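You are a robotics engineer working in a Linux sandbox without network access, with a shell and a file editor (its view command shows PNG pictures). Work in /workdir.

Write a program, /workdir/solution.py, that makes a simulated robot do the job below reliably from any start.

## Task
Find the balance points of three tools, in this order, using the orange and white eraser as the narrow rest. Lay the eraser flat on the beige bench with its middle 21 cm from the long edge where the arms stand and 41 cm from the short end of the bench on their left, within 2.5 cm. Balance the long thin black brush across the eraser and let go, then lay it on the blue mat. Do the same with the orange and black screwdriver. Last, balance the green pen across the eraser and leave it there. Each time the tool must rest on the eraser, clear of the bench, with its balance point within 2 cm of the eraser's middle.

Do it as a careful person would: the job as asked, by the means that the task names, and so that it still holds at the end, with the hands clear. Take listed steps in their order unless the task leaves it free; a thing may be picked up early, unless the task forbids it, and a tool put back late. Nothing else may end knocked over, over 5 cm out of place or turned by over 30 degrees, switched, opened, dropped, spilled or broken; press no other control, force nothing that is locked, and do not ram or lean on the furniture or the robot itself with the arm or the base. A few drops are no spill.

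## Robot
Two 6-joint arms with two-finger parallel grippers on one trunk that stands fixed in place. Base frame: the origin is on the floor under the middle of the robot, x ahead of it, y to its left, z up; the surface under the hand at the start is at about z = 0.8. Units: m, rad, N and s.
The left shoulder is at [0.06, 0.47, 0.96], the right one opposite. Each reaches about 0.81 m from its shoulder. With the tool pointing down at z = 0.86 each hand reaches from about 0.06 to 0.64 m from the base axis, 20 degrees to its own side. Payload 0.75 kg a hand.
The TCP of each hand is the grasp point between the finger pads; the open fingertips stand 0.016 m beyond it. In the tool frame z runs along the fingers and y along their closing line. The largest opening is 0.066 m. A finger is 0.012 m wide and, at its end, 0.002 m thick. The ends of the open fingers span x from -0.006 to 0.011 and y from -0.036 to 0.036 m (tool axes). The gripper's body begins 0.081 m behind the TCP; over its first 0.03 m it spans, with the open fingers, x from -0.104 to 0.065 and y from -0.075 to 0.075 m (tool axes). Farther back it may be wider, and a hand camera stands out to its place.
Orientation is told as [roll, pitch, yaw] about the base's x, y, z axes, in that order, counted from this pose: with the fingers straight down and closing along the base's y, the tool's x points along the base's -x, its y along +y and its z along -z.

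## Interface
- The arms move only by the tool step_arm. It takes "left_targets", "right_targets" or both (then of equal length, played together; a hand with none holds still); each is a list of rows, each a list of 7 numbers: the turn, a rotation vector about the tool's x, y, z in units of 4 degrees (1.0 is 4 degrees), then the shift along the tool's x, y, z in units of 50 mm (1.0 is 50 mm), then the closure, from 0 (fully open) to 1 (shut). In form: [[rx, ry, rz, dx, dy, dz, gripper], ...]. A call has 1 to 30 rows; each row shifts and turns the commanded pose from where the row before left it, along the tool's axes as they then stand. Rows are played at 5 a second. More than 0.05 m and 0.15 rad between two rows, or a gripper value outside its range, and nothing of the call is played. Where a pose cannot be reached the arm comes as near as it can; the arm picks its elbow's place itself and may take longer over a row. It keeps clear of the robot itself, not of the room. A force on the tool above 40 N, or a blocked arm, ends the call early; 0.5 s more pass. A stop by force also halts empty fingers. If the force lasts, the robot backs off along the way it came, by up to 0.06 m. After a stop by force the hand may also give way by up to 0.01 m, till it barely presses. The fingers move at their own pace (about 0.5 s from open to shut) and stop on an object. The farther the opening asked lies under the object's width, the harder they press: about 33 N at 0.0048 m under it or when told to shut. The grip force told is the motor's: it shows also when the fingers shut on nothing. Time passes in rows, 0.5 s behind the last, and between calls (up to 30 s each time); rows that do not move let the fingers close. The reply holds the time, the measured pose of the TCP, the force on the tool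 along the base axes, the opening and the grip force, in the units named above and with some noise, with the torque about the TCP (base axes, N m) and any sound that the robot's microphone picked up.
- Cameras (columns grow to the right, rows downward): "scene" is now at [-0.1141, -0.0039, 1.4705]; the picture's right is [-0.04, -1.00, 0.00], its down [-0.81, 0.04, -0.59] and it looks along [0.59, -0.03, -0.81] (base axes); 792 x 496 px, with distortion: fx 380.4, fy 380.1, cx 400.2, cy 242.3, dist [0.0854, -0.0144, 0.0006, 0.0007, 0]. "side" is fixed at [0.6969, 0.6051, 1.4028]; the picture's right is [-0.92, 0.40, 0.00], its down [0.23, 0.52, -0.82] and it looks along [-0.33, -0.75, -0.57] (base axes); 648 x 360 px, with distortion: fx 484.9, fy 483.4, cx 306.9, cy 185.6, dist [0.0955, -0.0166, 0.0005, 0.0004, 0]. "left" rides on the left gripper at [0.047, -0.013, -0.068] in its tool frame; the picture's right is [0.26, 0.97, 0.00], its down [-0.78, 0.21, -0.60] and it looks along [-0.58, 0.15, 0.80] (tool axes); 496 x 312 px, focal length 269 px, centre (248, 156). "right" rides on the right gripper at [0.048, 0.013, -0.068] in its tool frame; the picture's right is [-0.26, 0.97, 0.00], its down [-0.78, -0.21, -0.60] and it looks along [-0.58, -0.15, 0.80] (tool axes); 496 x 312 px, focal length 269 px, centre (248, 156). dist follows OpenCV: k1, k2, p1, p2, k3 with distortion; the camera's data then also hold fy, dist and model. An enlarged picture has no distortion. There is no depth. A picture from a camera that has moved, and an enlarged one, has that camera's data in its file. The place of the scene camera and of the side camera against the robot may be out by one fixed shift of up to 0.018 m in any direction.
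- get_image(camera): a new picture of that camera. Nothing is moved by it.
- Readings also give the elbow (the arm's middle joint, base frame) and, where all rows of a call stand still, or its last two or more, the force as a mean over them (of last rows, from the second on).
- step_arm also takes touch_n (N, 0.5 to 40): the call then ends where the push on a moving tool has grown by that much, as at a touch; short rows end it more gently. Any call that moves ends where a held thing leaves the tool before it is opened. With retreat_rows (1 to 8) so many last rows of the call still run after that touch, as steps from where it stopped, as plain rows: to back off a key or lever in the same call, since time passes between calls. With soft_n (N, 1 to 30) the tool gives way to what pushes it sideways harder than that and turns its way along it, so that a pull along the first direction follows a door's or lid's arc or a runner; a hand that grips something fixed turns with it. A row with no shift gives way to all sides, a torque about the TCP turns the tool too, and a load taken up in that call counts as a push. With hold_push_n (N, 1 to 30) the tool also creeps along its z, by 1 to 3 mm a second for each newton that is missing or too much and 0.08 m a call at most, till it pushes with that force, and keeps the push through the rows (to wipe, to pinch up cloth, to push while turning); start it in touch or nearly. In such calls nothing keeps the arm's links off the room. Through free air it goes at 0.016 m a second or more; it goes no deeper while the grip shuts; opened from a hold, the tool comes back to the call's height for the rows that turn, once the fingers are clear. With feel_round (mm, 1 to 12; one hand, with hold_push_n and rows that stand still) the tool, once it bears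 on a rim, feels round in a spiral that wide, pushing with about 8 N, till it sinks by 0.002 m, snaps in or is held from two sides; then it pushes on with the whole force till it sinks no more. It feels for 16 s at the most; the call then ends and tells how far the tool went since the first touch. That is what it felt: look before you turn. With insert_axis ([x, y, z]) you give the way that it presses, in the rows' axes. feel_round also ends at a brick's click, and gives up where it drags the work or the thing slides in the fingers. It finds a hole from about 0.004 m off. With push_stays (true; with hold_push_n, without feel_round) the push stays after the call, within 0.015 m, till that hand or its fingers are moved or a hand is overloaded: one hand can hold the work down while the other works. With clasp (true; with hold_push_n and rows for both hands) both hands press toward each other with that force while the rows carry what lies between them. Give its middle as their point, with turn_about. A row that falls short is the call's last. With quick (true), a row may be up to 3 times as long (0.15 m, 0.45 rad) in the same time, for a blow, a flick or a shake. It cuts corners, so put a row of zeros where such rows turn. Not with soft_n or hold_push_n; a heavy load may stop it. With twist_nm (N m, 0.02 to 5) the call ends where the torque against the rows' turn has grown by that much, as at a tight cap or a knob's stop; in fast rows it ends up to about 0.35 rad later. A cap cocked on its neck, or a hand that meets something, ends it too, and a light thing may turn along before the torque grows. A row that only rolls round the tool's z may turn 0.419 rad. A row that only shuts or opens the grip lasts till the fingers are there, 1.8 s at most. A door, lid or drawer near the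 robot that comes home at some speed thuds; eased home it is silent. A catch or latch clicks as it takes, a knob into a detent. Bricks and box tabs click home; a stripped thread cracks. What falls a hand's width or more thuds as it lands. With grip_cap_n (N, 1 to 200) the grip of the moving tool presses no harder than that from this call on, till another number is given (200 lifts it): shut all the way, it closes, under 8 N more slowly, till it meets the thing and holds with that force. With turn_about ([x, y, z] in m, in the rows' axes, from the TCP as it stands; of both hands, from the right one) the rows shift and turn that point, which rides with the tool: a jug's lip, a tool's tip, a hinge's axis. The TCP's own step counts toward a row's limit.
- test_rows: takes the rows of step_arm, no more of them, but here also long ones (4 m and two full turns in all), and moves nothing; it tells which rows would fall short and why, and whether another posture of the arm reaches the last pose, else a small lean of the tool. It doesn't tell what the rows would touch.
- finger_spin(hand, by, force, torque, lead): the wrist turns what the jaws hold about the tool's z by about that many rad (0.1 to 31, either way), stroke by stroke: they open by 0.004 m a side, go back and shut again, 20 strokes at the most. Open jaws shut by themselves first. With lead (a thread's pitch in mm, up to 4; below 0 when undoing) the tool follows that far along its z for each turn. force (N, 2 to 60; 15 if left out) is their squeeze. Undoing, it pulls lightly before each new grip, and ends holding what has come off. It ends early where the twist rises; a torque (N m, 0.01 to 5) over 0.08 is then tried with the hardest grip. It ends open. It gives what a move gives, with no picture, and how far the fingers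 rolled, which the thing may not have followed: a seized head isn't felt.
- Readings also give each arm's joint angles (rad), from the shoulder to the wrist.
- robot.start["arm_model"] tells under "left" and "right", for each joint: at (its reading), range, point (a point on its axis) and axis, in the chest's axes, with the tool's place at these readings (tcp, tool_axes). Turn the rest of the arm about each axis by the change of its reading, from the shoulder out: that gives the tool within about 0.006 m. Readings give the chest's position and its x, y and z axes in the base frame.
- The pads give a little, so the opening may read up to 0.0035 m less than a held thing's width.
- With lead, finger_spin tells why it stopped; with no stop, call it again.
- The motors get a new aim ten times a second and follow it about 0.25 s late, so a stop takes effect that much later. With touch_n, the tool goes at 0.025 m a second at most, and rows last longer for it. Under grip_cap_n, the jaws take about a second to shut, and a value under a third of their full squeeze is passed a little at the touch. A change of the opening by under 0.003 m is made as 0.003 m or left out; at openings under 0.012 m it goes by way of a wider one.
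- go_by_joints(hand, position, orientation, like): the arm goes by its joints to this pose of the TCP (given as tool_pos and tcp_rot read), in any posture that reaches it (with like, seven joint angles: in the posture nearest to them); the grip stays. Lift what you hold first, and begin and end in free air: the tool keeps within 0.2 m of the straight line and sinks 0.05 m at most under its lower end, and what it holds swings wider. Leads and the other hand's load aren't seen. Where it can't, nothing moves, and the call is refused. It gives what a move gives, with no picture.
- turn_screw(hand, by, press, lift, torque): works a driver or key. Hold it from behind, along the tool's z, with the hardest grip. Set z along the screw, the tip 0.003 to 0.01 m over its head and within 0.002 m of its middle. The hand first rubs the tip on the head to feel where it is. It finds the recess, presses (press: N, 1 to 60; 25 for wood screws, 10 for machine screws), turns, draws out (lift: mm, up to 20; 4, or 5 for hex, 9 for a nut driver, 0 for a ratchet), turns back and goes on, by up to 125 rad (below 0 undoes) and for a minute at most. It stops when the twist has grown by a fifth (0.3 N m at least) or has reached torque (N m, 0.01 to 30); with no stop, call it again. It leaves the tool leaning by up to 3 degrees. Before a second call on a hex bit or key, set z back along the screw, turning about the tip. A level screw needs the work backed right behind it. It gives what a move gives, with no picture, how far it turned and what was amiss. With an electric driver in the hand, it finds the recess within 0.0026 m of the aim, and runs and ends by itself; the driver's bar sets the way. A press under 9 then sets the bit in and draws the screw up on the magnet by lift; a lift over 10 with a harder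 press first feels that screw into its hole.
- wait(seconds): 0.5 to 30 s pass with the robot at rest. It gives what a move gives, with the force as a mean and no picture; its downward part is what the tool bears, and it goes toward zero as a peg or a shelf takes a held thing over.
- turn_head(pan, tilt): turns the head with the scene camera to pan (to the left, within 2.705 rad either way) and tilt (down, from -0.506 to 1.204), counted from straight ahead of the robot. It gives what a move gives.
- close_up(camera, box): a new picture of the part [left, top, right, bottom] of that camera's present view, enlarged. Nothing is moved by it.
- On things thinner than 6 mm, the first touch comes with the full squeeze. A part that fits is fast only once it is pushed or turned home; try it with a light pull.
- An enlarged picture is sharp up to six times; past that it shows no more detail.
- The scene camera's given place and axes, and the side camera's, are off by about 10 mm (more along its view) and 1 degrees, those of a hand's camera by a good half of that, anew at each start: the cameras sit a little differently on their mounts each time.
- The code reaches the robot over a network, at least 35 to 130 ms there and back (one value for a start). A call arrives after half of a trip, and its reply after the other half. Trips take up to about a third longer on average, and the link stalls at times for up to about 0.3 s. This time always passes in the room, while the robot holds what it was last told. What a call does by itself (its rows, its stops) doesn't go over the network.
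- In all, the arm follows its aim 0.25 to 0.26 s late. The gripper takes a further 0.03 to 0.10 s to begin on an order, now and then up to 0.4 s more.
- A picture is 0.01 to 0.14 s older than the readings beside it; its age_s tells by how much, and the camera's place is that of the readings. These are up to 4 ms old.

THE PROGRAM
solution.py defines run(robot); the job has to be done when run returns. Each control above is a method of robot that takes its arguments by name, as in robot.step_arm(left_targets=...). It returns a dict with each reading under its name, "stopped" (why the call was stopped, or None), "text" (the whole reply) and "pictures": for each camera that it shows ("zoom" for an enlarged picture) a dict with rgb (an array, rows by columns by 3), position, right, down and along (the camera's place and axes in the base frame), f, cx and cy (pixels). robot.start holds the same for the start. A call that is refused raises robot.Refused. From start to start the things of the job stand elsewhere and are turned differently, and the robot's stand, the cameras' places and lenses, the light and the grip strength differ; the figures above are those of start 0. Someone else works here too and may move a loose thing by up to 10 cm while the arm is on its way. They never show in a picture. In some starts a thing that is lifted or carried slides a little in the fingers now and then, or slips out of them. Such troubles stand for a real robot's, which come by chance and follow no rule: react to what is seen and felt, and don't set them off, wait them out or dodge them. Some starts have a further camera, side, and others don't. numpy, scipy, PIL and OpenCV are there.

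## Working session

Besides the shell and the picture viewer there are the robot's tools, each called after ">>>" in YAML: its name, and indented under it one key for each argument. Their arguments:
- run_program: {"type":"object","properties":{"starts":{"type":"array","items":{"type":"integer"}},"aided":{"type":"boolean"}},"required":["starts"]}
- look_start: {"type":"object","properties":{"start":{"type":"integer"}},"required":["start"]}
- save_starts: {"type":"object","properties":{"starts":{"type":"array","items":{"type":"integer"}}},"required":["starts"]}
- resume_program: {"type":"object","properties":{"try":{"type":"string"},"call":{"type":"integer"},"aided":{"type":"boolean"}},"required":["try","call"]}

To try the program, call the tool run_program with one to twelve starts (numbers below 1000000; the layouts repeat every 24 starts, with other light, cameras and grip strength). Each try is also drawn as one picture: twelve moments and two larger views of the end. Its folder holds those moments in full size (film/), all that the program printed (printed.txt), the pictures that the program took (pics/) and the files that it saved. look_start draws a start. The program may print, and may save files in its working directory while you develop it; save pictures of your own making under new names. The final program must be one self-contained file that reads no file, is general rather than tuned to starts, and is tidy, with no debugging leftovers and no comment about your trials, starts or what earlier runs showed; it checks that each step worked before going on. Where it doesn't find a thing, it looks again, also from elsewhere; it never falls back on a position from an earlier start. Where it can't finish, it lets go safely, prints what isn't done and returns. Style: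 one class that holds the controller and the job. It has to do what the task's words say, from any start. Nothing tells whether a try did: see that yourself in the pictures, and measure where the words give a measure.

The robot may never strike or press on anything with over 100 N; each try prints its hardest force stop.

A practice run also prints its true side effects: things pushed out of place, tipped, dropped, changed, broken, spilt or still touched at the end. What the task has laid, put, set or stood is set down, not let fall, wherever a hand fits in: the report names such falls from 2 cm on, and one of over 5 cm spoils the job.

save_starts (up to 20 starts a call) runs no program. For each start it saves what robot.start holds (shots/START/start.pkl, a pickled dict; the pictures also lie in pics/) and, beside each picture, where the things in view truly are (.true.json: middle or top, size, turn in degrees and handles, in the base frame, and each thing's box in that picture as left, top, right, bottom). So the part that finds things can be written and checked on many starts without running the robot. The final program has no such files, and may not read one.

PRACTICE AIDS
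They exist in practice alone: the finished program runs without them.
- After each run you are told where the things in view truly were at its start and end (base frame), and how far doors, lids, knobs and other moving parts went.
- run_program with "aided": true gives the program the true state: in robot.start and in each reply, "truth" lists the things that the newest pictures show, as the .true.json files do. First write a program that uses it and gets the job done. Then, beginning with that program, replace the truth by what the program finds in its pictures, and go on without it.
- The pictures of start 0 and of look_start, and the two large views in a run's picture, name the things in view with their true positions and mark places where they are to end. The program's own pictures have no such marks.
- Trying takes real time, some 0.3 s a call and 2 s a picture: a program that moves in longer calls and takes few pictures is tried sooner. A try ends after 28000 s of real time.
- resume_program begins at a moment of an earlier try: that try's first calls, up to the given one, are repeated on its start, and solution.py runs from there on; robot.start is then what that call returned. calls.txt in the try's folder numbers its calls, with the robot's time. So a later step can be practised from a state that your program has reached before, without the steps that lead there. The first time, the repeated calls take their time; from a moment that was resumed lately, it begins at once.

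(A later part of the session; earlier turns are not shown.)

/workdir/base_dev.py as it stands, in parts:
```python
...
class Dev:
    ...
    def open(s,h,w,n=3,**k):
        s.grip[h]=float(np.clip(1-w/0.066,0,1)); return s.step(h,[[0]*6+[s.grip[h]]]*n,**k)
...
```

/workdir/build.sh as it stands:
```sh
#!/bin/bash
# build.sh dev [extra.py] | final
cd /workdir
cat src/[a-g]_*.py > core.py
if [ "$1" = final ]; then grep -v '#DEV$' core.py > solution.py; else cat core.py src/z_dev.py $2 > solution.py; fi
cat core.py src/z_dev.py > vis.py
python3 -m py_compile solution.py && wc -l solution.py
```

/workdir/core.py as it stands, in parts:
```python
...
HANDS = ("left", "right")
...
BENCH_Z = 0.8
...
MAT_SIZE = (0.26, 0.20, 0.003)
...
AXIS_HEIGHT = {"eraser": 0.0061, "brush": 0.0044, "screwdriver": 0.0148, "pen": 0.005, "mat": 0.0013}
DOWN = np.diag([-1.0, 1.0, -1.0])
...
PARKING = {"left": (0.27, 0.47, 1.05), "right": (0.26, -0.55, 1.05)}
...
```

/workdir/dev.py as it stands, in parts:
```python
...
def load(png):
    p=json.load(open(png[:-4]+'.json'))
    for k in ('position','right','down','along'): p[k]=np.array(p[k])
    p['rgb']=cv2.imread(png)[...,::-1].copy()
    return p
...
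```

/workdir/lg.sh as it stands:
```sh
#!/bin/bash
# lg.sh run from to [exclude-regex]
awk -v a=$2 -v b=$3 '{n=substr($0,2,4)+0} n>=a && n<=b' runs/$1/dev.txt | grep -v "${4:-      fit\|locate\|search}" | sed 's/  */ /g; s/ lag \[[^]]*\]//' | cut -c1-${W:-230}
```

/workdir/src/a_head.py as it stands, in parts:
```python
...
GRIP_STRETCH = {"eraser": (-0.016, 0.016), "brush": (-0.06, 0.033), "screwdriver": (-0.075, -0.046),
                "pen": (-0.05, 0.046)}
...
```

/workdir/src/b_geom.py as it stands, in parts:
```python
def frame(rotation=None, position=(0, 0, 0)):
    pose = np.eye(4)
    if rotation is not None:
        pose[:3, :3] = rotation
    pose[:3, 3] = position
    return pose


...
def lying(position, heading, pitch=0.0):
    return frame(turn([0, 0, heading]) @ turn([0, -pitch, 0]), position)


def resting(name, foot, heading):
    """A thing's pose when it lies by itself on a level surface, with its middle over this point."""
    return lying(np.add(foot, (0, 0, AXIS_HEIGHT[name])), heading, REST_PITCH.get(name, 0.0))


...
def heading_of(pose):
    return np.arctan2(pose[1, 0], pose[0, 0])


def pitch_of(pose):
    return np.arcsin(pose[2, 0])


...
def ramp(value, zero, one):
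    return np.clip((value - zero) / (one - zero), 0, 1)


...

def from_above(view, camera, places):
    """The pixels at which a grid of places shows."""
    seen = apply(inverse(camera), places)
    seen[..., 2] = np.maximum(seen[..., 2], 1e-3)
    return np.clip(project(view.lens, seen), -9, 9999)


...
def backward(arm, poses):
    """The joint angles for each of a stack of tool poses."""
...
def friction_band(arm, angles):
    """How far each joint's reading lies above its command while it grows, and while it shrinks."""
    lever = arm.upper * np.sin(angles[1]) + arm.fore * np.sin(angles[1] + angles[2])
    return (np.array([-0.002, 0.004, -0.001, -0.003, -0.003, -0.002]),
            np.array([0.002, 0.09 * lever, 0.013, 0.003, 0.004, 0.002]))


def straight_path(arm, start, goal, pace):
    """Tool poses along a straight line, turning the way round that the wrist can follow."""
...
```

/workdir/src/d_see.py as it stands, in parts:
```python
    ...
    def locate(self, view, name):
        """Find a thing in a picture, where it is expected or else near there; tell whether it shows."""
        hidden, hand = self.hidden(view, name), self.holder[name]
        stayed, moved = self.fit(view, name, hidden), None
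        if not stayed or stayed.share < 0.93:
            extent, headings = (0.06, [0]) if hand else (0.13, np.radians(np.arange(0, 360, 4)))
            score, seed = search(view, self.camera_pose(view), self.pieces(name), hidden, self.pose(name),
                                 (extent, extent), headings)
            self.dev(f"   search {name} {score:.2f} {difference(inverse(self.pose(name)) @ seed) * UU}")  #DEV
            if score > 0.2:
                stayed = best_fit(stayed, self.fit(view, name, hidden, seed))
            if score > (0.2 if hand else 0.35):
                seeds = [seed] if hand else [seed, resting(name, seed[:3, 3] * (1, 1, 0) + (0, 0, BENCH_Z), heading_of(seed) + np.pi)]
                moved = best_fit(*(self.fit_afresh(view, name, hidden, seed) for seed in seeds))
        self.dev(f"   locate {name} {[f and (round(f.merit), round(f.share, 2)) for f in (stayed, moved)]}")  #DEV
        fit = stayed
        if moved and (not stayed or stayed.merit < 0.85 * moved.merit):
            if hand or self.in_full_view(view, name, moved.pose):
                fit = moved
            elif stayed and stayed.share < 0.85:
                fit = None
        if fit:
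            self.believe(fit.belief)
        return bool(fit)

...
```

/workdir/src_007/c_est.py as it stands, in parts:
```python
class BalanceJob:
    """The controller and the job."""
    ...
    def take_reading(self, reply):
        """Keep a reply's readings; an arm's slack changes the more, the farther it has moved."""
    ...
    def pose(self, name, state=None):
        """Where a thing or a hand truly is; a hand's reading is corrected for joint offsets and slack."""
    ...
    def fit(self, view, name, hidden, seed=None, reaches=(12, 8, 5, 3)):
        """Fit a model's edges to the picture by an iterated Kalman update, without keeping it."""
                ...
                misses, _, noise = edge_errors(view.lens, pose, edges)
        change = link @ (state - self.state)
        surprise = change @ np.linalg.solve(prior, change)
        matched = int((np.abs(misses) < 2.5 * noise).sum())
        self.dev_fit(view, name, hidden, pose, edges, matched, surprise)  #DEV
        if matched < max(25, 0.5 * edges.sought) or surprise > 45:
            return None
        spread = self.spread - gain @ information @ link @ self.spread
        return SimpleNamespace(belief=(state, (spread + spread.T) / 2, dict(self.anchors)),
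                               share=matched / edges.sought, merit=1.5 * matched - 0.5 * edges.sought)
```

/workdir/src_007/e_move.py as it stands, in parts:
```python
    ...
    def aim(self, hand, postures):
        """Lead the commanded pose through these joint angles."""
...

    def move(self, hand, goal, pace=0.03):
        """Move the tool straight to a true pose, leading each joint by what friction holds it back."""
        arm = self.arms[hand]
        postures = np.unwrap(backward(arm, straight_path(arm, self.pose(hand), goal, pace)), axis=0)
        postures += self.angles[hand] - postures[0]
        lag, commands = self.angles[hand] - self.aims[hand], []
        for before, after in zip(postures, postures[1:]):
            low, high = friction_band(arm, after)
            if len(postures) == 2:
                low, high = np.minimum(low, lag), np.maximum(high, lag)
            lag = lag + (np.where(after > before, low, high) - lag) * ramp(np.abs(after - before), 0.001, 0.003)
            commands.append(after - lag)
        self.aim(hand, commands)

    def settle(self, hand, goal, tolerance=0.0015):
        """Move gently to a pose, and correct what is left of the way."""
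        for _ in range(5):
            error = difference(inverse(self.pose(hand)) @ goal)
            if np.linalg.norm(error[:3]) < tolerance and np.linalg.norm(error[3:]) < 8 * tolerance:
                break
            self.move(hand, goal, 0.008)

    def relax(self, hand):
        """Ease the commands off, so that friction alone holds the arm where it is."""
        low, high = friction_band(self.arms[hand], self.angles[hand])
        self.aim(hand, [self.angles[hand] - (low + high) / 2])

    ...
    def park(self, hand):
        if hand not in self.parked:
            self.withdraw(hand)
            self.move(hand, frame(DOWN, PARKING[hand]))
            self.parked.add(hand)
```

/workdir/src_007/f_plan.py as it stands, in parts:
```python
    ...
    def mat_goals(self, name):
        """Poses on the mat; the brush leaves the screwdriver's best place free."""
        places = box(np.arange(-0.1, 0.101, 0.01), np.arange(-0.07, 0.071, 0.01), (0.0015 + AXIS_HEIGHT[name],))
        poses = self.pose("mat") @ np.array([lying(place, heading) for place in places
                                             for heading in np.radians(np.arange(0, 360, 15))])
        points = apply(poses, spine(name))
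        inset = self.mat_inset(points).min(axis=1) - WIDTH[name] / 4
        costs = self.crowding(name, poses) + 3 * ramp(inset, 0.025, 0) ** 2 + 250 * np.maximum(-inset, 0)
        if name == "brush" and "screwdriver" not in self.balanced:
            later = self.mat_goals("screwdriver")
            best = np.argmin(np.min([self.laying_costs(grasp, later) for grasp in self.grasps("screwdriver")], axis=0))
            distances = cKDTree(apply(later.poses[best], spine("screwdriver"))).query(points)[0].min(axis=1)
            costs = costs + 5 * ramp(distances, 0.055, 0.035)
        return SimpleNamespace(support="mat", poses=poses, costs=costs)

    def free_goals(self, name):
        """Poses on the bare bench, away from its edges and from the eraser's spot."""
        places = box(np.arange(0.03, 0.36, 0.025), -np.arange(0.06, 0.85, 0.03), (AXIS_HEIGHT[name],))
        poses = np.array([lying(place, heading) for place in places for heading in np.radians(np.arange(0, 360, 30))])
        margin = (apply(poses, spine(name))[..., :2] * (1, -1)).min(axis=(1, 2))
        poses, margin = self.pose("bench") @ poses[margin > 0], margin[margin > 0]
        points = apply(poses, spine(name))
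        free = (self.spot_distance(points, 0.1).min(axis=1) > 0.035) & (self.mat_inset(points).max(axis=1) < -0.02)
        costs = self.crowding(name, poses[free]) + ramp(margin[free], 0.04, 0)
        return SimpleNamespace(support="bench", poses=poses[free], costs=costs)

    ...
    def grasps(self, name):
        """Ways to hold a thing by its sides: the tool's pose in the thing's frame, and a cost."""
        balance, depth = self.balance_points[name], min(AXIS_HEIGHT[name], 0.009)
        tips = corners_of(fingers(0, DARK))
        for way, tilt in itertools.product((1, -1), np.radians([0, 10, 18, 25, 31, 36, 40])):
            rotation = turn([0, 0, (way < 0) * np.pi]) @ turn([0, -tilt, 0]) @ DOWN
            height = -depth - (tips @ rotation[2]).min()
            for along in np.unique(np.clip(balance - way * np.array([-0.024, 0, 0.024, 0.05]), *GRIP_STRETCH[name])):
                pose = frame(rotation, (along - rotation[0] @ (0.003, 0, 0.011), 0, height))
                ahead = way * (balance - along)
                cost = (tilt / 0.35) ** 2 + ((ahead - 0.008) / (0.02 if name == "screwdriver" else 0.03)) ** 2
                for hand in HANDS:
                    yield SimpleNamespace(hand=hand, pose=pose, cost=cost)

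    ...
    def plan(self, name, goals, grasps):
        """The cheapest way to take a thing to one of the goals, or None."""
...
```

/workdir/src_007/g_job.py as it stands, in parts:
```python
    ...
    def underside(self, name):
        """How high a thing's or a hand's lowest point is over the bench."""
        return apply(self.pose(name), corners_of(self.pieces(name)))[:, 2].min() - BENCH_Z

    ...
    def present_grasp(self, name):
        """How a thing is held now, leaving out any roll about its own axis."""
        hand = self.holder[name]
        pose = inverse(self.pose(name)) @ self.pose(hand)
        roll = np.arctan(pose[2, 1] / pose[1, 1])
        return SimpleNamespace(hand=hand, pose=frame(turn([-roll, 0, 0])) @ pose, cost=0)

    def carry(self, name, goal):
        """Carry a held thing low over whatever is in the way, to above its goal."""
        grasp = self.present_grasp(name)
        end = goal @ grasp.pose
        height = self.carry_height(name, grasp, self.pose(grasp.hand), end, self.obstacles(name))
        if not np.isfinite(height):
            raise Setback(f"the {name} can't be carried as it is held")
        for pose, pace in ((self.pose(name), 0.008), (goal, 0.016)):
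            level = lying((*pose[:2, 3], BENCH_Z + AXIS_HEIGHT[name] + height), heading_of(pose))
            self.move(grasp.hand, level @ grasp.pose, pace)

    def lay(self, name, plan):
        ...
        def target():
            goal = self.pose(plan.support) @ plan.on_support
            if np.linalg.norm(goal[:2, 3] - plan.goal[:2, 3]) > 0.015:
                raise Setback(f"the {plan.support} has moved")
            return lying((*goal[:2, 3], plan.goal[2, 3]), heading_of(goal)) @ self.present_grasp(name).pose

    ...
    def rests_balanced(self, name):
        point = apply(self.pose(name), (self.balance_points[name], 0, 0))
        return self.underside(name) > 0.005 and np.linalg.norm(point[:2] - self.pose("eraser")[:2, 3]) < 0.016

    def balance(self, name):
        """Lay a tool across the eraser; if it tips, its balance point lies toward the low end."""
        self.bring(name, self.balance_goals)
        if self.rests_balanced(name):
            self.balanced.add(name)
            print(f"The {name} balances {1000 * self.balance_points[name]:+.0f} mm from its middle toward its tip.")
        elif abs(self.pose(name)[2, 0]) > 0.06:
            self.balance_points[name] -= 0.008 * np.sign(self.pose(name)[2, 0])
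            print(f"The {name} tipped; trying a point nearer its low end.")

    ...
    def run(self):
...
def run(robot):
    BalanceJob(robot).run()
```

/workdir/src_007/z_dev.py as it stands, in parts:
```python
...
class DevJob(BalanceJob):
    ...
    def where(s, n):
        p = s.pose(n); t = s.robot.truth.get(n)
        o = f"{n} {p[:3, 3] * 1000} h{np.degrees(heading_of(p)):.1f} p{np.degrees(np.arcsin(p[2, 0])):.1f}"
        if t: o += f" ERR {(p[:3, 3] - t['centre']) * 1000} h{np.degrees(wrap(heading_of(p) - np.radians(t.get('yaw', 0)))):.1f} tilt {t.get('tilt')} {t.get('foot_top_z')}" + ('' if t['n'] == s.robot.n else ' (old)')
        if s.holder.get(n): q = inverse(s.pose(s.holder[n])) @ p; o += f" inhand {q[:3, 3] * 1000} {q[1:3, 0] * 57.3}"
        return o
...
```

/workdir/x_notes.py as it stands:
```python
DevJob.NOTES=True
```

```bash
cd /workdir && cat > ed.py <<'EOF'
def sub(f, a, b, n=1):
    s = open('/workdir/src/'+f).read()
    assert s.count(a) >= 1, (f, a)
    assert n == 0 or s.count(a) == n, (f, a, s.count(a))
    open('/workdir/src/'+f, 'w').write(s.replace(a, b))
def block(f, start, end, new):
    s = open('/workdir/src/'+f).read()
    a = s.index(start); b = s.index(end, a + 1) if end else len(s)
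    open('/workdir/src/'+f, 'w').write(s[:a] + new + s[b:])
EOF
python3 - <<'EOF'
from ed import *
sub('d_see.py', "seeds = [seed] if hand else [seed, resting(name, seed[:3, 3] * (1, 1, 0) + (0, 0, BENCH_Z), heading_of(seed) + np.pi)]",
    "seeds = [seed] if hand else [seed, lying(seed[:3, 3], heading_of(seed) + np.pi, pitch_of(seed))]")
sub('c_est.py', '''dict(self.anchors)),
                               share=''', '''dict(self.anchors)), pose=self.pose(name, state),
                               share=''')
sub('b_geom.py', '''def from_above(''', '''def best_fit(*fits):
    return max(filter(None, fits), key=lambda fit: fit.merit, default=None)


def from_above(''')
# moving
block('e_move.py', '    def move(self', '    def settle(', '''    def move(self, hand, goal, pace=0.03):
        """Move the tool straight to a true pose, leading each joint by what friction holds it back."""
        arm = self.arms[hand]
        postures = np.unwrap(backward(arm, straight_path(arm, self.pose(hand), goal, pace)), axis=0)
        postures += self.angles[hand] - postures[0]
        lag, commands = self.angles[hand] - self.aims[hand], []
        excess = lag - np.clip(lag, *friction_band(arm, postures[0]))
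        for before, after in zip(postures, postures[1:]):
            low, high = friction_band(arm, after)
            sliding = np.where(after > before, low + np.minimum(excess, 0), high + np.maximum(excess, 0))
            lag = lag + (sliding - lag) * ramp(np.abs(after - before), 0.001, 0.003)
            commands.append(after - lag)
        self.aim(hand, commands)

''')
sub('e_move.py', "self.aim(hand, [self.angles[hand] - (low + high) / 2])", "self.aim(hand, [self.angles[hand] - (2 * low + high) / 3])")
sub('e_move.py', '''            self.move(hand, frame(DOWN, PARKING[hand]))
''', '''            self.move(hand, frame(DOWN, PARKING[hand]))
            self.aims[hand] = backward(self.arms[hand], frame(DOWN, PARKING[hand])[None])[0]
            self.take_reading(self.robot.go_by_joints(hand=hand, position=list(PARKING[hand]), orientation=[0, 0, 0],
                                                      like=np.insert(self.aims[hand], 2, 0).tolist()))
''')
# planning
sub('f_plan.py', '''np.arange(-0.07, 0.071, 0.01), (0.0015 + AXIS_HEIGHT[name],))
        poses = self.pose("mat") @ np.array([lying(place, heading) for place in places''', '''np.arange(-0.07, 0.071, 0.01), (MAT_SIZE[2] / 2,))
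        poses = self.pose("mat") @ np.array([resting(name, place, heading) for place in places''')
sub('f_plan.py', '''-np.arange(0.06, 0.85, 0.03), (AXIS_HEIGHT[name],))
        poses = np.array([lying(place, heading) for place in places for heading in np.radians(np.arange(0, 360, 30))])''',
'''-np.arange(0.06, 0.85, 0.03), (0,))
        poses = np.array([resting(name, place, heading) for place in places
                          for heading in np.radians(np.arange(0, 360, 30))])''')
sub('g_job.py', '''            level = lying((*pose[:2, 3], BENCH_Z + AXIS_HEIGHT[name] + height), heading_of(pose))
            self.move(grasp.hand, level @ grasp.pose, pace)''', '''            riding = lying((*pose[:2, 3], BENCH_Z + AXIS_HEIGHT[name] + height), heading_of(pose), pitch_of(goal))
            self.move(grasp.hand, riding @ grasp.pose, pace)''')
sub('g_job.py', '''            return lying((*goal[:2, 3], plan.goal[2, 3]), heading_of(goal)) @ self.present_grasp(name).pose''',
'''            goal = lying((*goal[:2, 3], plan.goal[2, 3]), heading_of(goal), pitch_of(plan.goal))
            return goal @ self.present_grasp(name).pose''')
EOF
grep -n "go_by_joints" -r base_dev.py dev.py vis_old.py | head; python3 - <<'EOF'
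import pickle, numpy as np, sys
sys.path.insert(0,'/workdir')
import subprocess; subprocess.run('/workdir/build.sh dev x_notes.py', shell=True)
from core import *
st=pickle.load(open('/workdir/shots/0/start.pkl','rb'))
class R: start=st
J=BalanceJob(R)
for h in HANDS: print(J.angles[h], st[h+'_joint angles'])
EOF
```

```text
1397 solution.py
[-9.48736646e-01  7.13031988e-01  7.25936893e-01 -2.94313515e-04
  1.71762081e+00 -9.46723519e-01] [0.949, 0.518, 0.0, 0.922, 0.0, 1.717, 0.948]
[0.87525868 0.33723664 1.12722734 0.00244039 1.68826947 0.8754997 ] [0.876, 0.141, 0.0, 1.323, 0.002, 1.689, 0.876]
```

```bash
cd /workdir && python3 - <<'EOF'
from ed import *
sub('e_move.py', "like=np.insert(self.aims[hand], 2, 0).tolist()))", "like=list(self.reading[hand + \"_joint angles\"])))")
EOF
./build.sh dev x_notes.py && cat t6.py | head -50 && timeout 500 python3 t6.py 0 1 2 7 2>&1 | cut -c1-200 | tail -40
```

```text
1397 solution.py
# offline planning check on the saved layouts
from vis import *
import json,glob,sys
os.chdir('/workdir/pics')
class P(DevJob):
    def dev(s,t): print('  ',t)
for st in map(int,sys.argv[1:]):
    start=pickle.load(open(f'../shots/{st}/start.pkl','rb')); T=[]
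    for f in glob.glob(f'../shots/{st}/pics/*.true.json'): T+=json.load(open(f))['things']
    J=P(SimpleNamespace(start=dict(start,truth=T),Refused=None)); T=J.robot.truth
    if any(n not in T for n in THINGS): print(st,'missing',[n for n in THINGS if n not in T]); continue
    for n in THINGS: J.assume(n,lying(T[n]['centre'],np.radians(T[n]['yaw'])),LYING_ERROR)
    yL=T['bench']['centre'][1]; J.clutter=box(np.arange(.48,.8,.01),yL-.785+np.arange(-.15,.131,.01),np.linspace(.8,.87,8))
    print(st,'yL',yL,'mat',T['mat']['centre'],T['mat']['yaw'])
    def pick(n,p): return True
    def lay(n,p):
        J.assume(n,p.goal,LYING_ERROR)
        if p.support=='mat': print('      inset',J.mat_inset(apply(p.goal,spine(n))).min().round(3),J.mat_inset(p.goal[:3,3]).round(3))
    J.pick=pick; J.lay=lay; J.look=lambda c,*n:list(n); J.robot.wait=lambda **k:start; J.take_reading=lambda r:0; J.robot.truth={}
    for i in range(12):
        s=J.next_step()
        if not s: break
        try: s[0](*s[1:])
        except Setback as e: print(e); break
   plan eraser->bench cost 3.4 right at [16.5  0.  11.6] way -1.0 tilt 18 open 34 goal [ 420.  -100.   806.1] h180 q [[0.95, -0.32, 1.05, 1.22], [1.38, -0.35, 0.81, 1.14]] (0.0s)
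   plan brush->eraser cost 7.0 left at [37.   0.  13.2] way -1.0 tilt 36 open 42 goal [420.  -99.  816.6] h90 q [[1.27, 0.79, 0.81, -1.6], [0.86, -0.58, 0.78, 1.05]] (0.0s)
The brush balances -1 mm from its middle toward its tip.
   BAL brush True under 12.2 pitch 0.0 eraser at [-1.  0.]
BAL brush True under 12.2 pitch 0.0 eraser at [-1.  0.]
   plan brush->mat cost 3.6 right at [-26.9   0.   13.4] way 1.0 tilt 25 open 42 goal [ 641.9 -180.3  806.9] h23 q [[1.48, 0.53, 0.74, -1.31], [0.94, -0.05, 0.74, 0.1]] (0.1s)
      inset 0.023 0.09
   plan screwdriver->eraser cost 15.2 left at [-49.1   0.    8.8] way 1.0 tilt 31 open 60 goal [ 420.  -115.   824.5] h-90 q [[0.95, -0.33, 1.59, 2.52], [0.74, -0.44, 0.89, 0.9]] (0.0s)
   plan screwdriver->bench cost 7.8 left at [-49.   0.   7.] way -1.0 tilt 0 open 60 goal [285.   40.  812.3] h90 q [[1.38, 0.0, 1.0, -0.82], [1.07, -0.03, 1.1, 0.46]] (0.0s)
   plan screwdriver->eraser cost 3.6 right at [-43.   0.   7.] way 1.0 tilt 0 open 60 goal [420.  -85.  824.5] h90 q [[0.99, -0.03, 1.24, -0.43], [1.19, 0.0, 1.11, -0.81]] (0.0s)
The screwdriver balances -15 mm from its middle toward its tip.
   BAL screwdriver True under 8.9 pitch 0.0 eraser at [-15.   0.]
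BAL screwdriver True under 8.9 pitch 0.0 eraser at [-15.   0.]
   plan screwdriver->mat cost 6.6 right at [-47.9   0.    8.8] way 1.0 tilt 25 open 60 goal [ 677.2 -215.7  814.8] h23 q [[1.5, 0.53, 0.75, -1.32], [0.87, 0.01, 0.85, -0.02]] (0.1s)
      inset 0.031 0.07
   plan pen->eraser cost 0.9 right at [21.  0. 11.] way -1.0 tilt 0 open 38 goal [ 420.  -100.   817.2] h-90 q [[1.53, 0.0, 0.92, 0.63], [1.16, 0.0, 1.12, -0.8]] (0.0s)
The pen balances +0 mm from its middle toward its tip.
   BAL pen True under 12.5 pitch 0.0 eraser at [0. 0.]
BAL pen True under 12.5 pitch 0.0 eraser at [0. 0.]
7 yL 0.30999999999999994 mat [0.624, -0.127, 0.801] 113.0
   plan eraser->bench cost 0.7 right at [-3.   0.   9.9] way -1.0 tilt 0 open 50 goal [ 420.  -100.   806.1] h180 q [[1.08, 0.0, 1.13, 1.19], [1.07, 0.0, 1.14, 0.79]] (0.0s)
   plan brush->eraser cost 1.1 right at [20.   0.  11.6] way -1.0 tilt 0 open 42 goal [ 420.  -101.   816.6] h-90 q [[1.34, 0.0, 1.01, 1.13], [1.17, 0.0, 1.12, -0.8]] (0.0s)
The brush balances -1 mm from its middle toward its tip.
   BAL brush True under 12.2 pitch 0.0 eraser at [-1.  0.]
BAL brush True under 12.2 pitch 0.0 eraser at [-1.  0.]
   plan brush->mat cost 4.0 right at [34.9  0.  13.4] way -1.0 tilt 25 open 42 goal [ 655.3 -200.6  806.9] h-142 q [[1.51, 0.54, 0.74, -1.34], [0.94, 0.18, 0.76, -0.39]] (0.1s)
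      inset 0.023 0.05
   plan screwdriver->eraser none
   plan screwdriver->bench cost 7.0 left at [-45.5   0.    8.7] way -1.0 tilt 18 open 60 goal [310.   10.  812.3] h90 q [[1.01, 0.21, 0.9, -0.67], [1.19, -0.27, 0.76, 0.69]] (0.0s)
   plan screwdriver->eraser cost 1.7 right at [-43.   0.   7.] way 1.0 tilt 0 open 60 goal [420.  -85.  824.5] h90 q [[1.09, -0.03, 1.19, -0.5], [1.19, 0.0, 1.11, -0.81]] (0.0s)
The screwdriver balances -15 mm from its middle toward its tip.
   BAL screwdriver True under 8.9 pitch 0.0 eraser at [-15.   0.]
BAL screwdriver True under 8.9 pitch 0.0 eraser at [-15.   0.]
   plan screwdriver->mat cost 7.1 right at [-49.1   0.    8.8] way 1.0 tilt 31 open 60 goal [599.2 -94.1 814.8] h68 q [[1.56, 0.73, 0.71, -1.52], [0.89, 0.41, 0.87, -0.94]] (0.0s)
   plan screwdriver->bench cost 8.1 right at [-45.    0.    8.1] way 1.0 tilt 10 open 60 goal [335.   40.  812.3] h90 q [[1.33, 0.17, 0.94, -0.96], [1.05, 0.07, 1.06, -0.59]] (0.0s)
      inset 0.018 0.09
   plan pen->eraser cost 1.1 right at [21.  0. 11.] way -1.0 tilt 0 open 38 goal [ 420.  -100.   817.2] h-90 q [[2.25, 0.0, 0.64, 0.55], [1.17, 0.0, 1.12, -0.8]] (0.0s)
The pen balances +0 mm from its middle toward its tip.
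   BAL pen True under 12.5 pitch 0.0 eraser at [0. 0.]
BAL pen True under 12.5 pitch 0.0 eraser at [0. 0.]
```

```bash
cd /workdir && python3 - <<'EOF'
from ed import *
sub('f_plan.py', 'balance, depth = self.balance_points[name], min(AXIS_HEIGHT[name], 0.009)', 'balance, depth = np.clip(self.balance_points[name], *GRIP_STRETCH[name]), min(AXIS_HEIGHT[name], 0.009)')
sub('f_plan.py', '''                ahead = way * (balance - along)
                cost = (tilt / 0.35) ** 2 + ((ahead - 0.008) / (0.02 if name == "screwdriver" else 0.03)) ** 2
''', '''                cost = (tilt / 0.35) ** 2 + ((way * (balance - along) - 0.008) / 0.03) ** 2
''')
sub('g_job.py', 'self.underside(name) > 0.005 and', 'self.underside(name) > 0.0035 and')
sub('g_job.py', '''        elif abs(self.pose(name)[2, 0]) > 0.06:
            self.balance_points[name] -= 0.008 * np.sign(self.pose(name)[2, 0])''', '''        elif abs(pitch_of(self.pose(name))) > 0.08:
            self.balance_points[name] -= 0.006 * np.sign(pitch_of(self.pose(name)))''')
EOF
./build.sh dev x_notes.py
```

```text
1396 solution.py
```

>>> run_program:
  starts: [1,2,8,10]
  aided: true

```text
start 1: the program ran to its end; ended at 236 s after 206 calls; force stops 0; side effects: flux brush tipped; picture: runs/008_start1/film.png
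truly, at the start (base frame, m): eraser middle [0.348, -0.079, 0.806], turned 180.0 degrees; test bench top [0.61, -0.6, 0.8], turned 180.0 degrees; flux brush middle [0.36, 0.01, 0.804], turned 180.0 degrees; rework mat top [0.624, -0.1, 0.802], turned 153.0 degrees; cross screwdriver middle [0.4, 0.247, 0.815], turned 180.0 degrees; pen middle [0.277, -0.381, 0.805], turned 180.0 degrees; rework mat middle [0.624, -0.1, 0.801], turned 153.0 degrees
truly, at the end (base frame, m): eraser middle [0.42, -0.149, 0.806], turned 180.0 degrees; test bench top [0.61, -0.6, 0.8], turned 180.0 degrees; flux brush middle [0.462, -0.157, 0.81], turned -99.0 degrees; rework mat top [0.624, -0.1, 0.802], turned 153.0 degrees; cross screwdriver middle [0.4, 0.247, 0.815], turned 180.0 degrees; pen middle [0.277, -0.381, 0.805], turned 180.0 degrees; small board tray middle [0.612, -0.525, 0.832], turned 180.0 degrees
Setback: the eraser isn't where it was.
The brush balances -1 mm from its middle toward its tip.
BAL brush True under 12.0 pitch -0.0 eraser at [-1.5  0.7] true [-1.  2.] tilt 0 [0.812, 0.821]
Setback: the right arm stopped: stopped in row 6 (right hand): the held thing left the tool; the commanded pose is now the measured one.
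Setback: the brush isn't in the fingers.
Setback: the brush isn't where it was.
Setback: the brush isn't where it was.
Setback: the brush isn't where it was.
Setback: the brush isn't where it was.
Setback: the brush isn't where it was.
Not done: the screwdriver hasn't been balanced; the brush isn't on the mat; the screwdriver isn't on the mat; the pen isn't balanced.

start 2: the program ran to its end; ended at 444 s after 396 calls; force stops 0; side effects: none; picture: runs/008_start2/film.png
truly, at the start (base frame, m): eraser middle [0.393, 0.002, 0.806], turned 180.0 degrees; test bench top [0.61, -0.55, 0.8], turned 180.0 degrees; flux brush middle [0.445, 0.04, 0.804], turned 180.0 degrees; rework mat top [0.673, -0.186, 0.802], turned 8.0 degrees; cross screwdriver middle [0.325, 0.13, 0.815], turned 180.0 degrees; pen middle [0.432, -0.216, 0.805], turned 180.0 degrees; small board tray middle [0.612, -0.475, 0.832], turned 180.0 degrees; rework mat middle [0.673, -0.186, 0.801], turned 8.0 degrees
truly, at the end (base frame, m): eraser middle [0.418, -0.099, 0.806], turned 180.0 degrees; test bench top [0.61, -0.55, 0.8], turned 180.0 degrees; flux brush middle [0.631, -0.161, 0.807], turned 38.0 degrees; rework mat top [0.674, -0.186, 0.802], turned 8.0 degrees; cross screwdriver middle [0.671, -0.236, 0.818], turned 23.0 degrees; pen middle [0.416, -0.099, 0.817], turned -90.0 degrees; near tester start button middle [0.502, -0.882, 0.931], slid to -0.0 (shut 0.0, open 0.004); small board tray middle [0.612, -0.475, 0.832], turned 180.0 degrees
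truly, parts that move: near tester start button slides from 0 (shut) to 4 (open) mm: -0 at the start, -0 to -0 on the way, -0 at the end; tray clamp air switch turns from 0 (shut) to 90 (open) degrees: 0 at the start, 0 to 0 on the way, 0 at the end; main switch turns from 0 (shut) to 90 (open) degrees: 90 at the start, 90 to 90 on the way, 90 at the end
The brush balances -1 mm from its middle toward its tip.
BAL brush True under 11.3 pitch -0.5 eraser at [-1.7  2.8] true [-1.  3.] tilt 0 [0.812, 0.821]
The screwdriver balances -15 mm from its middle toward its tip.
BAL screwdriver True under 5.2 pitch 2.6 eraser at [-12.4   0.6] true [-10.   -0.3] tilt 7 [0.801, 0.855]
The pen balances +0 mm from its middle toward its tip.
BAL pen True under 11.9 pitch -0.2 eraser at [0.5 1.1] true [0. 2.] tilt 0 [0.812, 0.822]
Done: the brush and the screwdriver lie on the mat, and the pen is balanced.

start 8: the program ran to its end; ended at 442 s after 393 calls; force stops 0; side effects: none; picture: runs/008_start8/film.png
truly, at the start (base frame, m): eraser middle [0.235, -0.065, 0.806], turned 180.0 degrees; test bench top [0.61, -0.55, 0.8], turned 180.0 degrees; flux brush middle [0.523, 0.048, 0.804], turned 180.0 degrees; rework mat top [0.747, -0.129, 0.802], turned 84.0 degrees; cross screwdriver middle [0.375, 0.134, 0.815], turned 180.0 degrees; pen middle [0.289, -0.286, 0.805], turned 180.0 degrees; small board tray middle [0.612, -0.475, 0.832], turned 180.0 degrees; rework mat middle [0.747, -0.129, 0.801], turned 84.0 degrees
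truly, at the end (base frame, m): eraser middle [0.419, -0.099, 0.806], turned -180.0 degrees; test bench top [0.61, -0.55, 0.8], turned 180.0 degrees; flux brush middle [0.731, -0.198, 0.807], turned 24.0 degrees; rework mat top [0.747, -0.13, 0.802], turned 84.0 degrees; cross screwdriver middle [0.746, -0.138, 0.818], turned 24.0 degrees; pen middle [0.416, -0.099, 0.817], turned -89.0 degrees; small board tray middle [0.612, -0.475, 0.832], turned 180.0 degrees; near tester start button middle [0.502, -0.882, 0.931], slid to -0.0 (shut 0.0, open 0.004)
truly, parts that move: near tester start button slides from 0 (shut) to 4 (open) mm: -0 at the start, -0 to -0 on the way, -0 at the end; tray clamp air switch turns from 0 (shut) to 90 (open) degrees: 0 at the start, 0 to 0 on the way, 0 at the end; main switch turns from 0 (shut) to 90 (open) degrees: 90 at the start, 90 to 90 on the way, 90 at the end
BAL brush False under 11.8 pitch -2.4 eraser at [-48.1  21.7] true [-48.4  24.4] tilt 6 [0.799, 0.825]
The brush balances -1 mm from its middle toward its tip.
BAL brush True under 12.2 pitch 0.1 eraser at [-2.   1.7] true [-1.  2.] tilt 0 [0.812, 0.821]
The screwdriver balances -15 mm from its middle toward its tip.
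BAL screwdriver True under 14.7 pitch 1.9 eraser at [-17.2  -5.6] true [-13.   -0.8] tilt 5 [0.803, 0.852]
The pen balances +0 mm from its middle toward its tip.
BAL pen True under 12.5 pitch 0.0 eraser at [0.  2.2] true [0.1 3. ] tilt 0 [0.812, 0.822]
Done: the brush and the screwdriver lie on the mat, and the pen is balanced.

start 10: the program ran to its end; ended at 299 s after 279 calls; force stops 0; side effects: none; picture: runs/008_start10/film.png
truly, at the start (base frame, m): eraser middle [0.37, 0.101, 0.806], turned -180.0 degrees; test bench top [0.61, -0.45, 0.8], turned -180.0 degrees; flux brush middle [0.333, 0.266, 0.804], turned -180.0 degrees; rework mat top [0.614, 0.103, 0.802], turned -89.0 degrees; cross screwdriver middle [0.458, 0.351, 0.815], turned -180.0 degrees; pen middle [0.304, -0.222, 0.805], turned -180.0 degrees; rework mat middle [0.614, 0.103, 0.801], turned -89.0 degrees; small board tray middle [0.612, -0.375, 0.832], turned 180.0 degrees
truly, at the end (base frame, m): eraser middle [0.418, 0.0, 0.806], turned -180.0 degrees; test bench top [0.61, -0.45, 0.8], turned -180.0 degrees; flux brush middle [0.596, 0.071, 0.807], turned 136.0 degrees; rework mat top [0.614, 0.103, 0.802], turned -89.0 degrees; cross screwdriver middle [0.614, 0.134, 0.818], turned -44.0 degrees; pen middle [0.411, -0.002, 0.816], turned -89.0 degrees; near tester start button middle [0.502, -0.782, 0.931], slid to -0.0 (shut 0.0, open 0.004); near tester reset button middle [0.502, -0.828, 0.931], slid to -0.0 (shut 0.0, open 0.004); near tester power switch middle [0.566, -0.773, 0.936], turned to 90.0 degrees (shut 0.0, open 90.0)
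truly, parts that move: near tester start button slides from 0 (shut) to 4 (open) mm: -0 at the start, -0 to -0 on the way, -0 at the end; near tester reset button slides from 0 (shut) to 4 (open) mm: -0 at the start, -0 to -0 on the way, -0 at the end; near tester power switch turns from 0 (shut) to 90 (open) degrees: 90 at the start, 90 to 90 on the way, 90 at the end; spray bottle trigger turns from 0 (shut) to 20 (open) degrees: -0 at the start, -0 to -0 on the way, -0 at the end
The brush balances -1 mm from its middle toward its tip.
BAL brush True under 12.1 pitch 0.4 eraser at [-1.   0.7] true [-0.  1.] tilt 0 [0.812, 0.821]
The screwdriver balances -15 mm from its middle toward its tip.
BAL screwdriver True under 9.6 pitch 2.2 eraser at [-15.4   2.9] true [-13.  -3.] tilt 5 [0.803, 0.853]
The pen balances +0 mm from its middle toward its tip.
BAL pen True under 12.3 pitch -0.2 eraser at [-1.8  5.8] true [-1.9  7. ] tilt 36 [0.808, 0.824]
Done: the brush and the screwdriver lie on the mat, and the pen is balanced.
```

```bash
cd /workdir && W=190 ./lg.sh 008_start1 52 92; echo ...; W=190 ./lg.sh 008_start1 130 166 "fit .* \(bench\|mat\|pen\|screw\)"
```

```text
[ 52 59] look right eraser [331.8 -29.3 821.3] h179.8 p-0.8 ERR [10.8 -3.3 0.3] h-0.2 tilt 0 [0.815, 0.827] inhand [18.9 -0.1 10.7] [0.1 0.6]
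[ 53 59] look scene eraser [331.9 -29.6 821.4] h179.9 p-0.8 ERR [10.9 -3.6 0.4] h-0.1 tilt 0 [0.815, 0.827] inhand [18.9 -0.1 10.7] [0.1 0.6]
[ 54 61] move right by [0.1 0. 2.4] err [-1. 0.1 0.9] [-0.1 0.2 0. ] tips 19.4 F[-8.6, -11.2, 1.0] w21.0
[ 55 64] move right by [ 98.4 -124.9 -0.9] err [ 0.4 1.8 -0.9] [0.1 0. 0. ] tips 17.6 F[16.1, 14.4, -5.6] w21.0
[ 56 64] look right eraser [ 429.8 -152.8 823.1] h-179.8 p-0.1 ERR [ 9.8 -3.8 0.1] h0.2 tilt 1 [0.817, 0.829] inhand [18.9 -0.1 10.8] [0.1 0.7]
[ 57 64] look scene eraser [ 429.3 -151.2 823.3] h-179.6 p0.2 ERR [ 9.3 -2.2 0.3] h0.4 tilt 1 [0.817, 0.829] inhand [18.9 -0.1 10.8] [0. 0.6]
[ 58 65] move right by [ -1.2 -1.6 -13.1] err [-0.1 -1.6 -3.2] [0.2 0.4 0.1] tips 1.5 F[3.3, 3.0, 5.5] w21.0
[ 59 66] move right by [0.1 1.6 3.2] err [-1.1 -1.8 -3.9] [0.4 0.4 0.2] tips 0.7 F[2.7, 0.5, -6.1] w21.0
[ 60 67] move right by [1.1 1.8 3.9] err [1.2 1. 0.7] [-0.1 -0.3 0. ] tips 5.3 F[0.2, 0.3, -7.5] w21.0
[ 61 68] move right by [-1.2 -1. -0.7] err [0.6 0.8 2. ] [ 0. -0.2 -0.3] tips 6.7 F[8.0, 5.4, -7.2] w21.0
[ 62 69] move right by [-0.6 -0.8 -2. ] err [-0.5 1.6 2.1] [-0.3 0. -0. ] tips 6.7 F[5.7, 5.1, 1.6] w21.0
[ 63 70] move right by [ 0.5 -1.6 -2.5] err [-1.2 -0.2 -2. ] [-0.1 -0.1 -0.1] tips 2.3 F[3.5, 3.8, 6.0] w21.0
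[ 64 71] move right by [ 1.2 0.2 -2.5] err [0.2 0.7 1.2] [ 0.1 0.2 -0. ] tips 0.9 F[-16.2, -12.0, 3.3] w21.0
[ 65 72] move right by [-0.2 -0.7 -2.5] err [1.4 1.4 2.4] [-0.1 -0.1 -0.1] tips 0.9 F[2.8, 3.7, 8.5] w21.0
[ 67 73] set right w21.0 g17.7 tips 1.6 F[-3.6, -3.8, 1.0] eraser [ 428.8 -151.8 807.1] h-179.8 p0.1 ERR [ 8.8 -2.8 0.1] h0.2 tilt 0 [0.801, 0.813] inhand [18.9 -0.1 10.8] [0. 0.6] TRUE [0.4
[ 69 76] loosed right w27.0 g0.1 tips 1.6 F[-2.7, -1.9, 0.0] eraser [ 428.8 -151.8 806.1] h-179.8 p0.0 ERR [ 8.8 -2.8 0.1] h0.2 tilt 0 [0.8, 0.812] TRUE [0.42, -0.149, 0.806] 180.0 eraser [0
[ 71 77] opened right w50.1 g0.1 tips 1.6 F[-3.6, -1.7, 0.8] eraser [ 428.8 -151.8 806.1] h-179.8 p0.0 ERR [ 8.8 -2.8 0.1] h0.2 tilt 0 [0.8, 0.812] TRUE [0.42, -0.149, 0.806] 180.0 eraser [0
[ 72 79] move right by [ 0. 0. 40.] err [ 0.8 0.5 -1.2] [0.1 0.1 0.2] tips 40.3 F[-2.7, -2.2, -8.2] w50.1
[ 73 80] move right by [-0.8 -0.5 63.6] err [0.6 0.3 3. ] [ 0.1 -0. 0. ] tips 107.0 F[-0.9, -0.9, -9.3] w50.1
[ 74 81] move right by [-50.6 -0.5 -3. ] err [2. 2.2 1.7] [-0.4 -0.5 0. ] tips 105.5 F[16.4, 14.1, -0.1] w50.1
[ 77 84] look right eraser [ 429.1 -151.8 806. ] h-180.0 p0.0 ERR [ 9.1 -2.8 -0. ] h0.0 tilt 0 [0.8, 0.812]
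[ 78 84] look scene eraser [ 428.9 -151.3 806. ] h-179.9 p0.1 ERR [ 8.9 -2.3 0. ] h0.1 tilt 0 [0.8, 0.812]
[ 78 84] plan brush->eraser cost 2.2 right at [22. 0. 12.7] way -1.0 tilt 10 open 42 goal [ 428.9 -152.3 816.6] h-90 q [[0.92, -0.17, 1.13, 1.15], [1.43, 0.18, 0.9, -1.06]] (0.0s)
[ 79 87] move right by [-103. 156.8 -2.7] err [ 0.6 -0. -1.1] [ 0.1 0.1 -0. ] tips 101.7 F[-8.6, -22.5, -3.7] w66.0
[ 80 87] look right brush [368.6 8.5 804.5] h-180.0 p0.2 ERR [ 8.6 -1.5 0.5] h0.0 tilt 0 [0.8, 0.809]
[ 81 89] move right by [ 50.2 0.4 -46.9] err [ 0.3 0.1 -1.9] [ 0.1 -0. -0.2] tips 53.3 F[-11.8, -20.4, 0.2] w66.0
[ 83 91] look right brush [368.5 8.6 804.6] h-180.0 p0.2 ERR [ 8.5 -1.4 0.6] h0.0 tilt 0 [0.8, 0.809]
[ 84 93] move right by [ -1.7 -1.4 -35.6] err [-0.1 0.1 -1.2] [ 0. -0.1 -0.4] tips 15.8 F[2.9, 3.8, 5.6] w41.4
[ 85 93] look right brush [368.6 8.7 804.6] h-180.0 p0.2 ERR [ 8.6 -1.3 0.6] h0.0 tilt 0 [0.8, 0.809]
[ 86 94] move right by [ 0.1 -0.2 -9.8] err [ 0.1 0.5 -1.3] [-0. 0.1 0.1] tips 4.0 F[2.8, 4.7, 6.2] w41.4
[ 87 95] move right by [-0.1 -0.5 -2.5] err [ 0.2 -0.4 -0.1] [0. 0. 0.3] tips 1.4 F[3.6, 5.0, 5.5] w41.4
[ 88 96] move right by [-0.2 0.4 -2.5] err [0.3 0.2 1.3] [-0. -0.2 0.1] tips 0.2 F[-2.6, -5.2, 8.0] w41.7
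[ 89 97] move right by [-0.3 -0.2 -2.5] err [0.3 0.1 2.5] [-0. -0.2 0.1] tips 0.2 F[-5.0, -7.3, 10.1] w41.7
[ 91 98] pre-grip right w41.7 g0.5 tips 0.1 F[-7.6, -12.8, -0.6] brush [368.6 8.7 804.6] h-180.0 p0.2 ERR [ 8.6 -1.3 0.6] h0.0 tilt 0 [0.8, 0.809] TRUE [0.36, 0.01, 0.804] 180.0 eraser [0.42
...
[130 142] move right by [ -0.7 49.6 -34.1] err [ 0.3 -0. 0.8] [ 0.1 -0.1 -0.1] tips 67.9 F[-13.1, -7.4, 2.2] w66.0
[132 143] fit right brush 97/102 m0
[132 143] locate brush [(94, np.float64(0.95)), None]
[132 143] fit right eraser 68/75 m0
[132 143] look right brush [ 427. -150.7 816.6] h-90.8 p0.0 ERR [ 9. -0.7 0.6] h0.2 tilt 0 [0.812, 0.821]
[133 145] move right by [ -1.5 -0.8 -38.8] err [1.8 0.7 0.4] [ 0.3 -0.2 0. ] tips 29.3 F[3.4, 0.7, 6.4] w41.4
[134 146] move right by [-1.8 -0.7 -0.4] err [-0.4 -1.2 -1.8] [-0. 0.3 -0.1] tips 27.1 F[7.1, 3.9, 0.3] w41.4
[135 147] move right by [0.4 1.2 1.8] err [-0.9 0.1 -0.8] [-0.3 0. 0. ] tips 28.1 F[-5.8, -2.7, -4.3] w41.4
[136 147] fit right brush 135/160 m0
[136 147] search brush 0.44 [ 2. 0. -0. 0. 0. 0.]
[136 147] fit right brush 135/160 m0
[136 147] fit right brush 135/160 m0
[136 147] fit right brush 81/155 m1
[136 147] locate brush [(122, np.float64(0.84)), (122, np.float64(0.84))]
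[136 147] fit right eraser 49/64 m0
[136 147] look right brush [ 427. -150.8 816.5] h-90.8 p-0.0 ERR [ 9. -0.8 0.5] h0.2 tilt 0 [0.812, 0.821]
[137 149] move right by [ 0.8 -0.4 -10.9] err [1.4 0.9 0.7] [ 0.2 -0.1 -0.5] tips 17.7 F[2.8, 2.1, 5.6] w41.4
[138 150] move right by [-1.4 -0.9 -0.7] err [0.9 0.8 0.5] [ 0.1 0. -0. ] tips 17.6 F[2.7, 2.1, 3.9] w41.4
[139 151] move right by [-0.9 -0.8 -6.5] err [-1.4 -0.3 -2.2] [-0.2 0.1 0.1] tips 8.8 F[3.8, 1.8, 6.4] w41.4
[140 152] move right by [1.4 0.3 2.2] err [ 1.2 -0. -0.3] [ 0. 0.2 -0.1] tips 10.8 F[-4.9, -0.5, -7.2] w41.4
[141 153] move right by [-1.2 0. 0.3] err [ 1. 0.3 -0.3] [ 0.1 -0.2 -0.1] tips 10.7 F[14.6, 6.6, -6.5] w41.4
[142 154] move right by [-1. -0.3 0.3] err [-0.1 -1.4 -1.7] [-0.2 0.5 0.3] tips 9.3 F[7.7, 2.8, -9.0] w41.4
[143 155] move right by [0.1 1.4 1.7] err [0.6 0.2 1.1] [ 0.1 -0.2 -0.1] tips 12.1 F[15.4, 7.6, -7.2] w41.4
[144 155] pre-grip right w41.4 g0.3 tips 12.1 F[15.4, 7.6, -7.2] brush [ 427. -150.8 816.5] h-90.8 p-0.0 ERR [ 9. -0.8 0.5] h0.2 tilt 0 [0.812, 0.821] TRUE [0.418, -0.15, 0.816] -91.0 eraser
[146 157] gripped right w15.0 g17.4 tips 12.7 F[11.7, 6.1, 0.0] brush [ 427.4 -149.5 817.2] h-90.5 p-0.2 ERR [8.4 1.5 0.2] h0.5 tilt 0 [0.812, 0.822] inhand [-23.7 0. 30.1] [ -0. -29.7] TRUE
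[147 159] move right by [ 0. 0. 16.] err [0.6 0.4 0.2] [ 0.1 0.1 -0.1] tips 28.9 F[-2.3, -0.1, -10.0] w15.0
[148 159] fit right brush 118/153 m1
[148 159] search brush 0.19 [60. -1.6 0.2 0. 0. 0. ]
[148 159] locate brush [(100, np.float64(0.77)), None]
[148 159] fit right eraser 44/46 m5
[148 159] look right brush [ 428.7 -148.8 833.2] h-90.8 p-0.4 ERR [8.7 1.2 0.2] h0.2 tilt 0 [0.828, 0.838] inhand [-22.7 -0.3 29.5] [ 0.6 -29.2]
[149 159] fit scene brush 186/189 m3
[149 159] locate brush [(184, np.float64(0.98)), None]
[149 159] fit scene eraser 99/115 m7
[149 159] look scene brush [ 428.3 -150.5 833.5] h-90.6 p-0.7 ERR [ 8.3 -0.5 0.5] h0.4 tilt 0 [0.828, 0.838] inhand [-22.9 -0.3 29.5] [ 0.6 -28.9]
[150 160] move right by [ 0.2 0.2 -1.8] err [ 1. -0.6 0.3] [0.1 0.3 0.1] tips 27.6 F[-14.1, -6.9, 1.4] w15.0
[151 162] !! stopped in row 6 (right hand): the held thing left the tool; the commanded pose is now the measured one ['stopped in row 6 (right hand): the held thing left the tool; the comman
[153 164] loosed right w14.1 g0.0 tips 25.8 F[-5.6, -2.3, 0.0] brush [ 496.7 -144.2 806.9] h-111.9 p0.0 ERR [34.7 12.8 -3.1] h-12.9 tilt 90 [0.8, 0.82] TRUE [0.462, -0.157, 0.81] -99.0 erase
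[155 166] opened right w42.0 g0.1 tips 26.2 F[-6.1, -0.3, 0.0] brush [ 496.7 -144.2 806.9] h-111.9 p0.0 ERR [34.7 12.8 -3.1] h-12.9 tilt 90 [0.8, 0.82] TRUE [0.462, -0.157, 0.81] -99.0 erase
[156 168] move right by [ 0. 0. 40.] err [2. 0.8 8.4] [ 0.8 -1. -0.2] tips 74.5 F[-1.2, -0.4, -10.4] w42.0
[157 169] move right by [-2. -0.8 27.5] err [0. 0.4 9.6] [ 0.5 -0.9 -0.6] tips 111.6 F[-0.5, 0.7, -9.6] w42.0
[158 170] move right by [-18.1 -47.1 -9.6] err [2. 1.7 8.9] [ 0.5 -1.2 -0.6] tips 110.8 F[17.1, 7.1, -1.7] w42.0
[159 172] SURVEY
[160 176] move right by [-206.9 -328. 121.2] err [-2. 0.1 0.5] [-0.7 -1.3 0. ] tips 233.9 F[-0.2, 1.6, -9.8] w66.0
[162 177] search pen 0.67 [ 2. 0. -0. -0. 0. -4.]
[162 177] locate pen [(130, np.float64(0.72)), (132, np.float64(0.73))]
[162 177] look scene pen [ 286.6 -382.9 804.9] h179.8 p0.2 ERR [ 9.6 -1.9 -0.1] h-0.2 tilt 0 [0.8, 0.81]
[163 177] search screwdriver 0.83 [0. 0. 0. 0. 0. 0.]
[163 177] locate screwdriver [(286, np.float64(0.82)), (281, np.float64(0.81))]
[163 177] look scene screwdriver [406.6 246.8 813.4] h179.7 p-3.7 ERR [ 6.6 -0.2 -1.6] h-0.3 tilt 0 [0.8, 0.831]
[164 177] search brush 0.88 [ 20.1 -17.8 0. 0. 0. 12. ]
[164 177] fit scene brush 155/306 m3
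[164 177] fit scene brush 183/306 m3
[164 177] fit scene brush 181/308 m4
[164 177] locate brush [(80, np.float64(0.51)), (122, np.float64(0.6))]
[164 177] fit scene eraser 139/148 m0
[164 177] look scene brush [ 467.3 -156.5 813.5] h-93.2 p-7.2 ERR [5.3 0.5 3.5] h5.8 tilt 90 [0.8, 0.82]
[165 177] fit scene eraser 117/139 m0
[165 177] search eraser 0.82 [0. 0. 0. 0. 0. 0.]
[165 177] fit scene eraser 117/139 m0
[165 177] fit scene eraser 119/143 m0
[165 177] fit scene eraser 27/125 m0
[165 177] locate eraser [(106, np.float64(0.84)), (107, np.float64(0.83))]
[165 177] fit scene brush 190/292 m1
[165 177] look scene eraser [ 428.3 -149.6 806.6] h180.0 p0.3 ERR [ 8.3 -0.6 0.6] h-0.0 tilt 0 [0.8, 0.812]
[166 177] locate mat [(130, np.float64(0.98)), None]
[166 177] fit scene eraser 49/50 m1
[166 177] fit scene brush 133/206 m0
[166 177] look scene mat [ 632.8 -100.2 801.1] h153.1 p-0.1 ERR [ 8.8 -0.2 0.1] h0.1 tilt 0 [0.8, 0.803] (old)
[166 177] bench [262.9 259.1 800. ] h0.0 p0.0 ERR [ 7.9 -0.9 0. ] h0.0 tilt 0 None
[166 177] plan brush->mat cost 7.0 right at [36.1 0. 13.4] way -1.0 tilt 31 open 42 goal [ 655. -145. 807.1] h-162 q [[1.67, 1.07, 0.63, -2.0], [0.92, -0.2, 0.64, 0.36]] (0.1s)
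[166 177] plan brush->bench cost 6.4 right at [20. 0. 11.6] way -1.0 tilt 0 open 42 goal [ 543. -280.8 804.3] h-120 q [[1.37, 0.03, 0.83, -0.91], [1.16, 0.0, 1.09, -0.7]] (0.1s)
```

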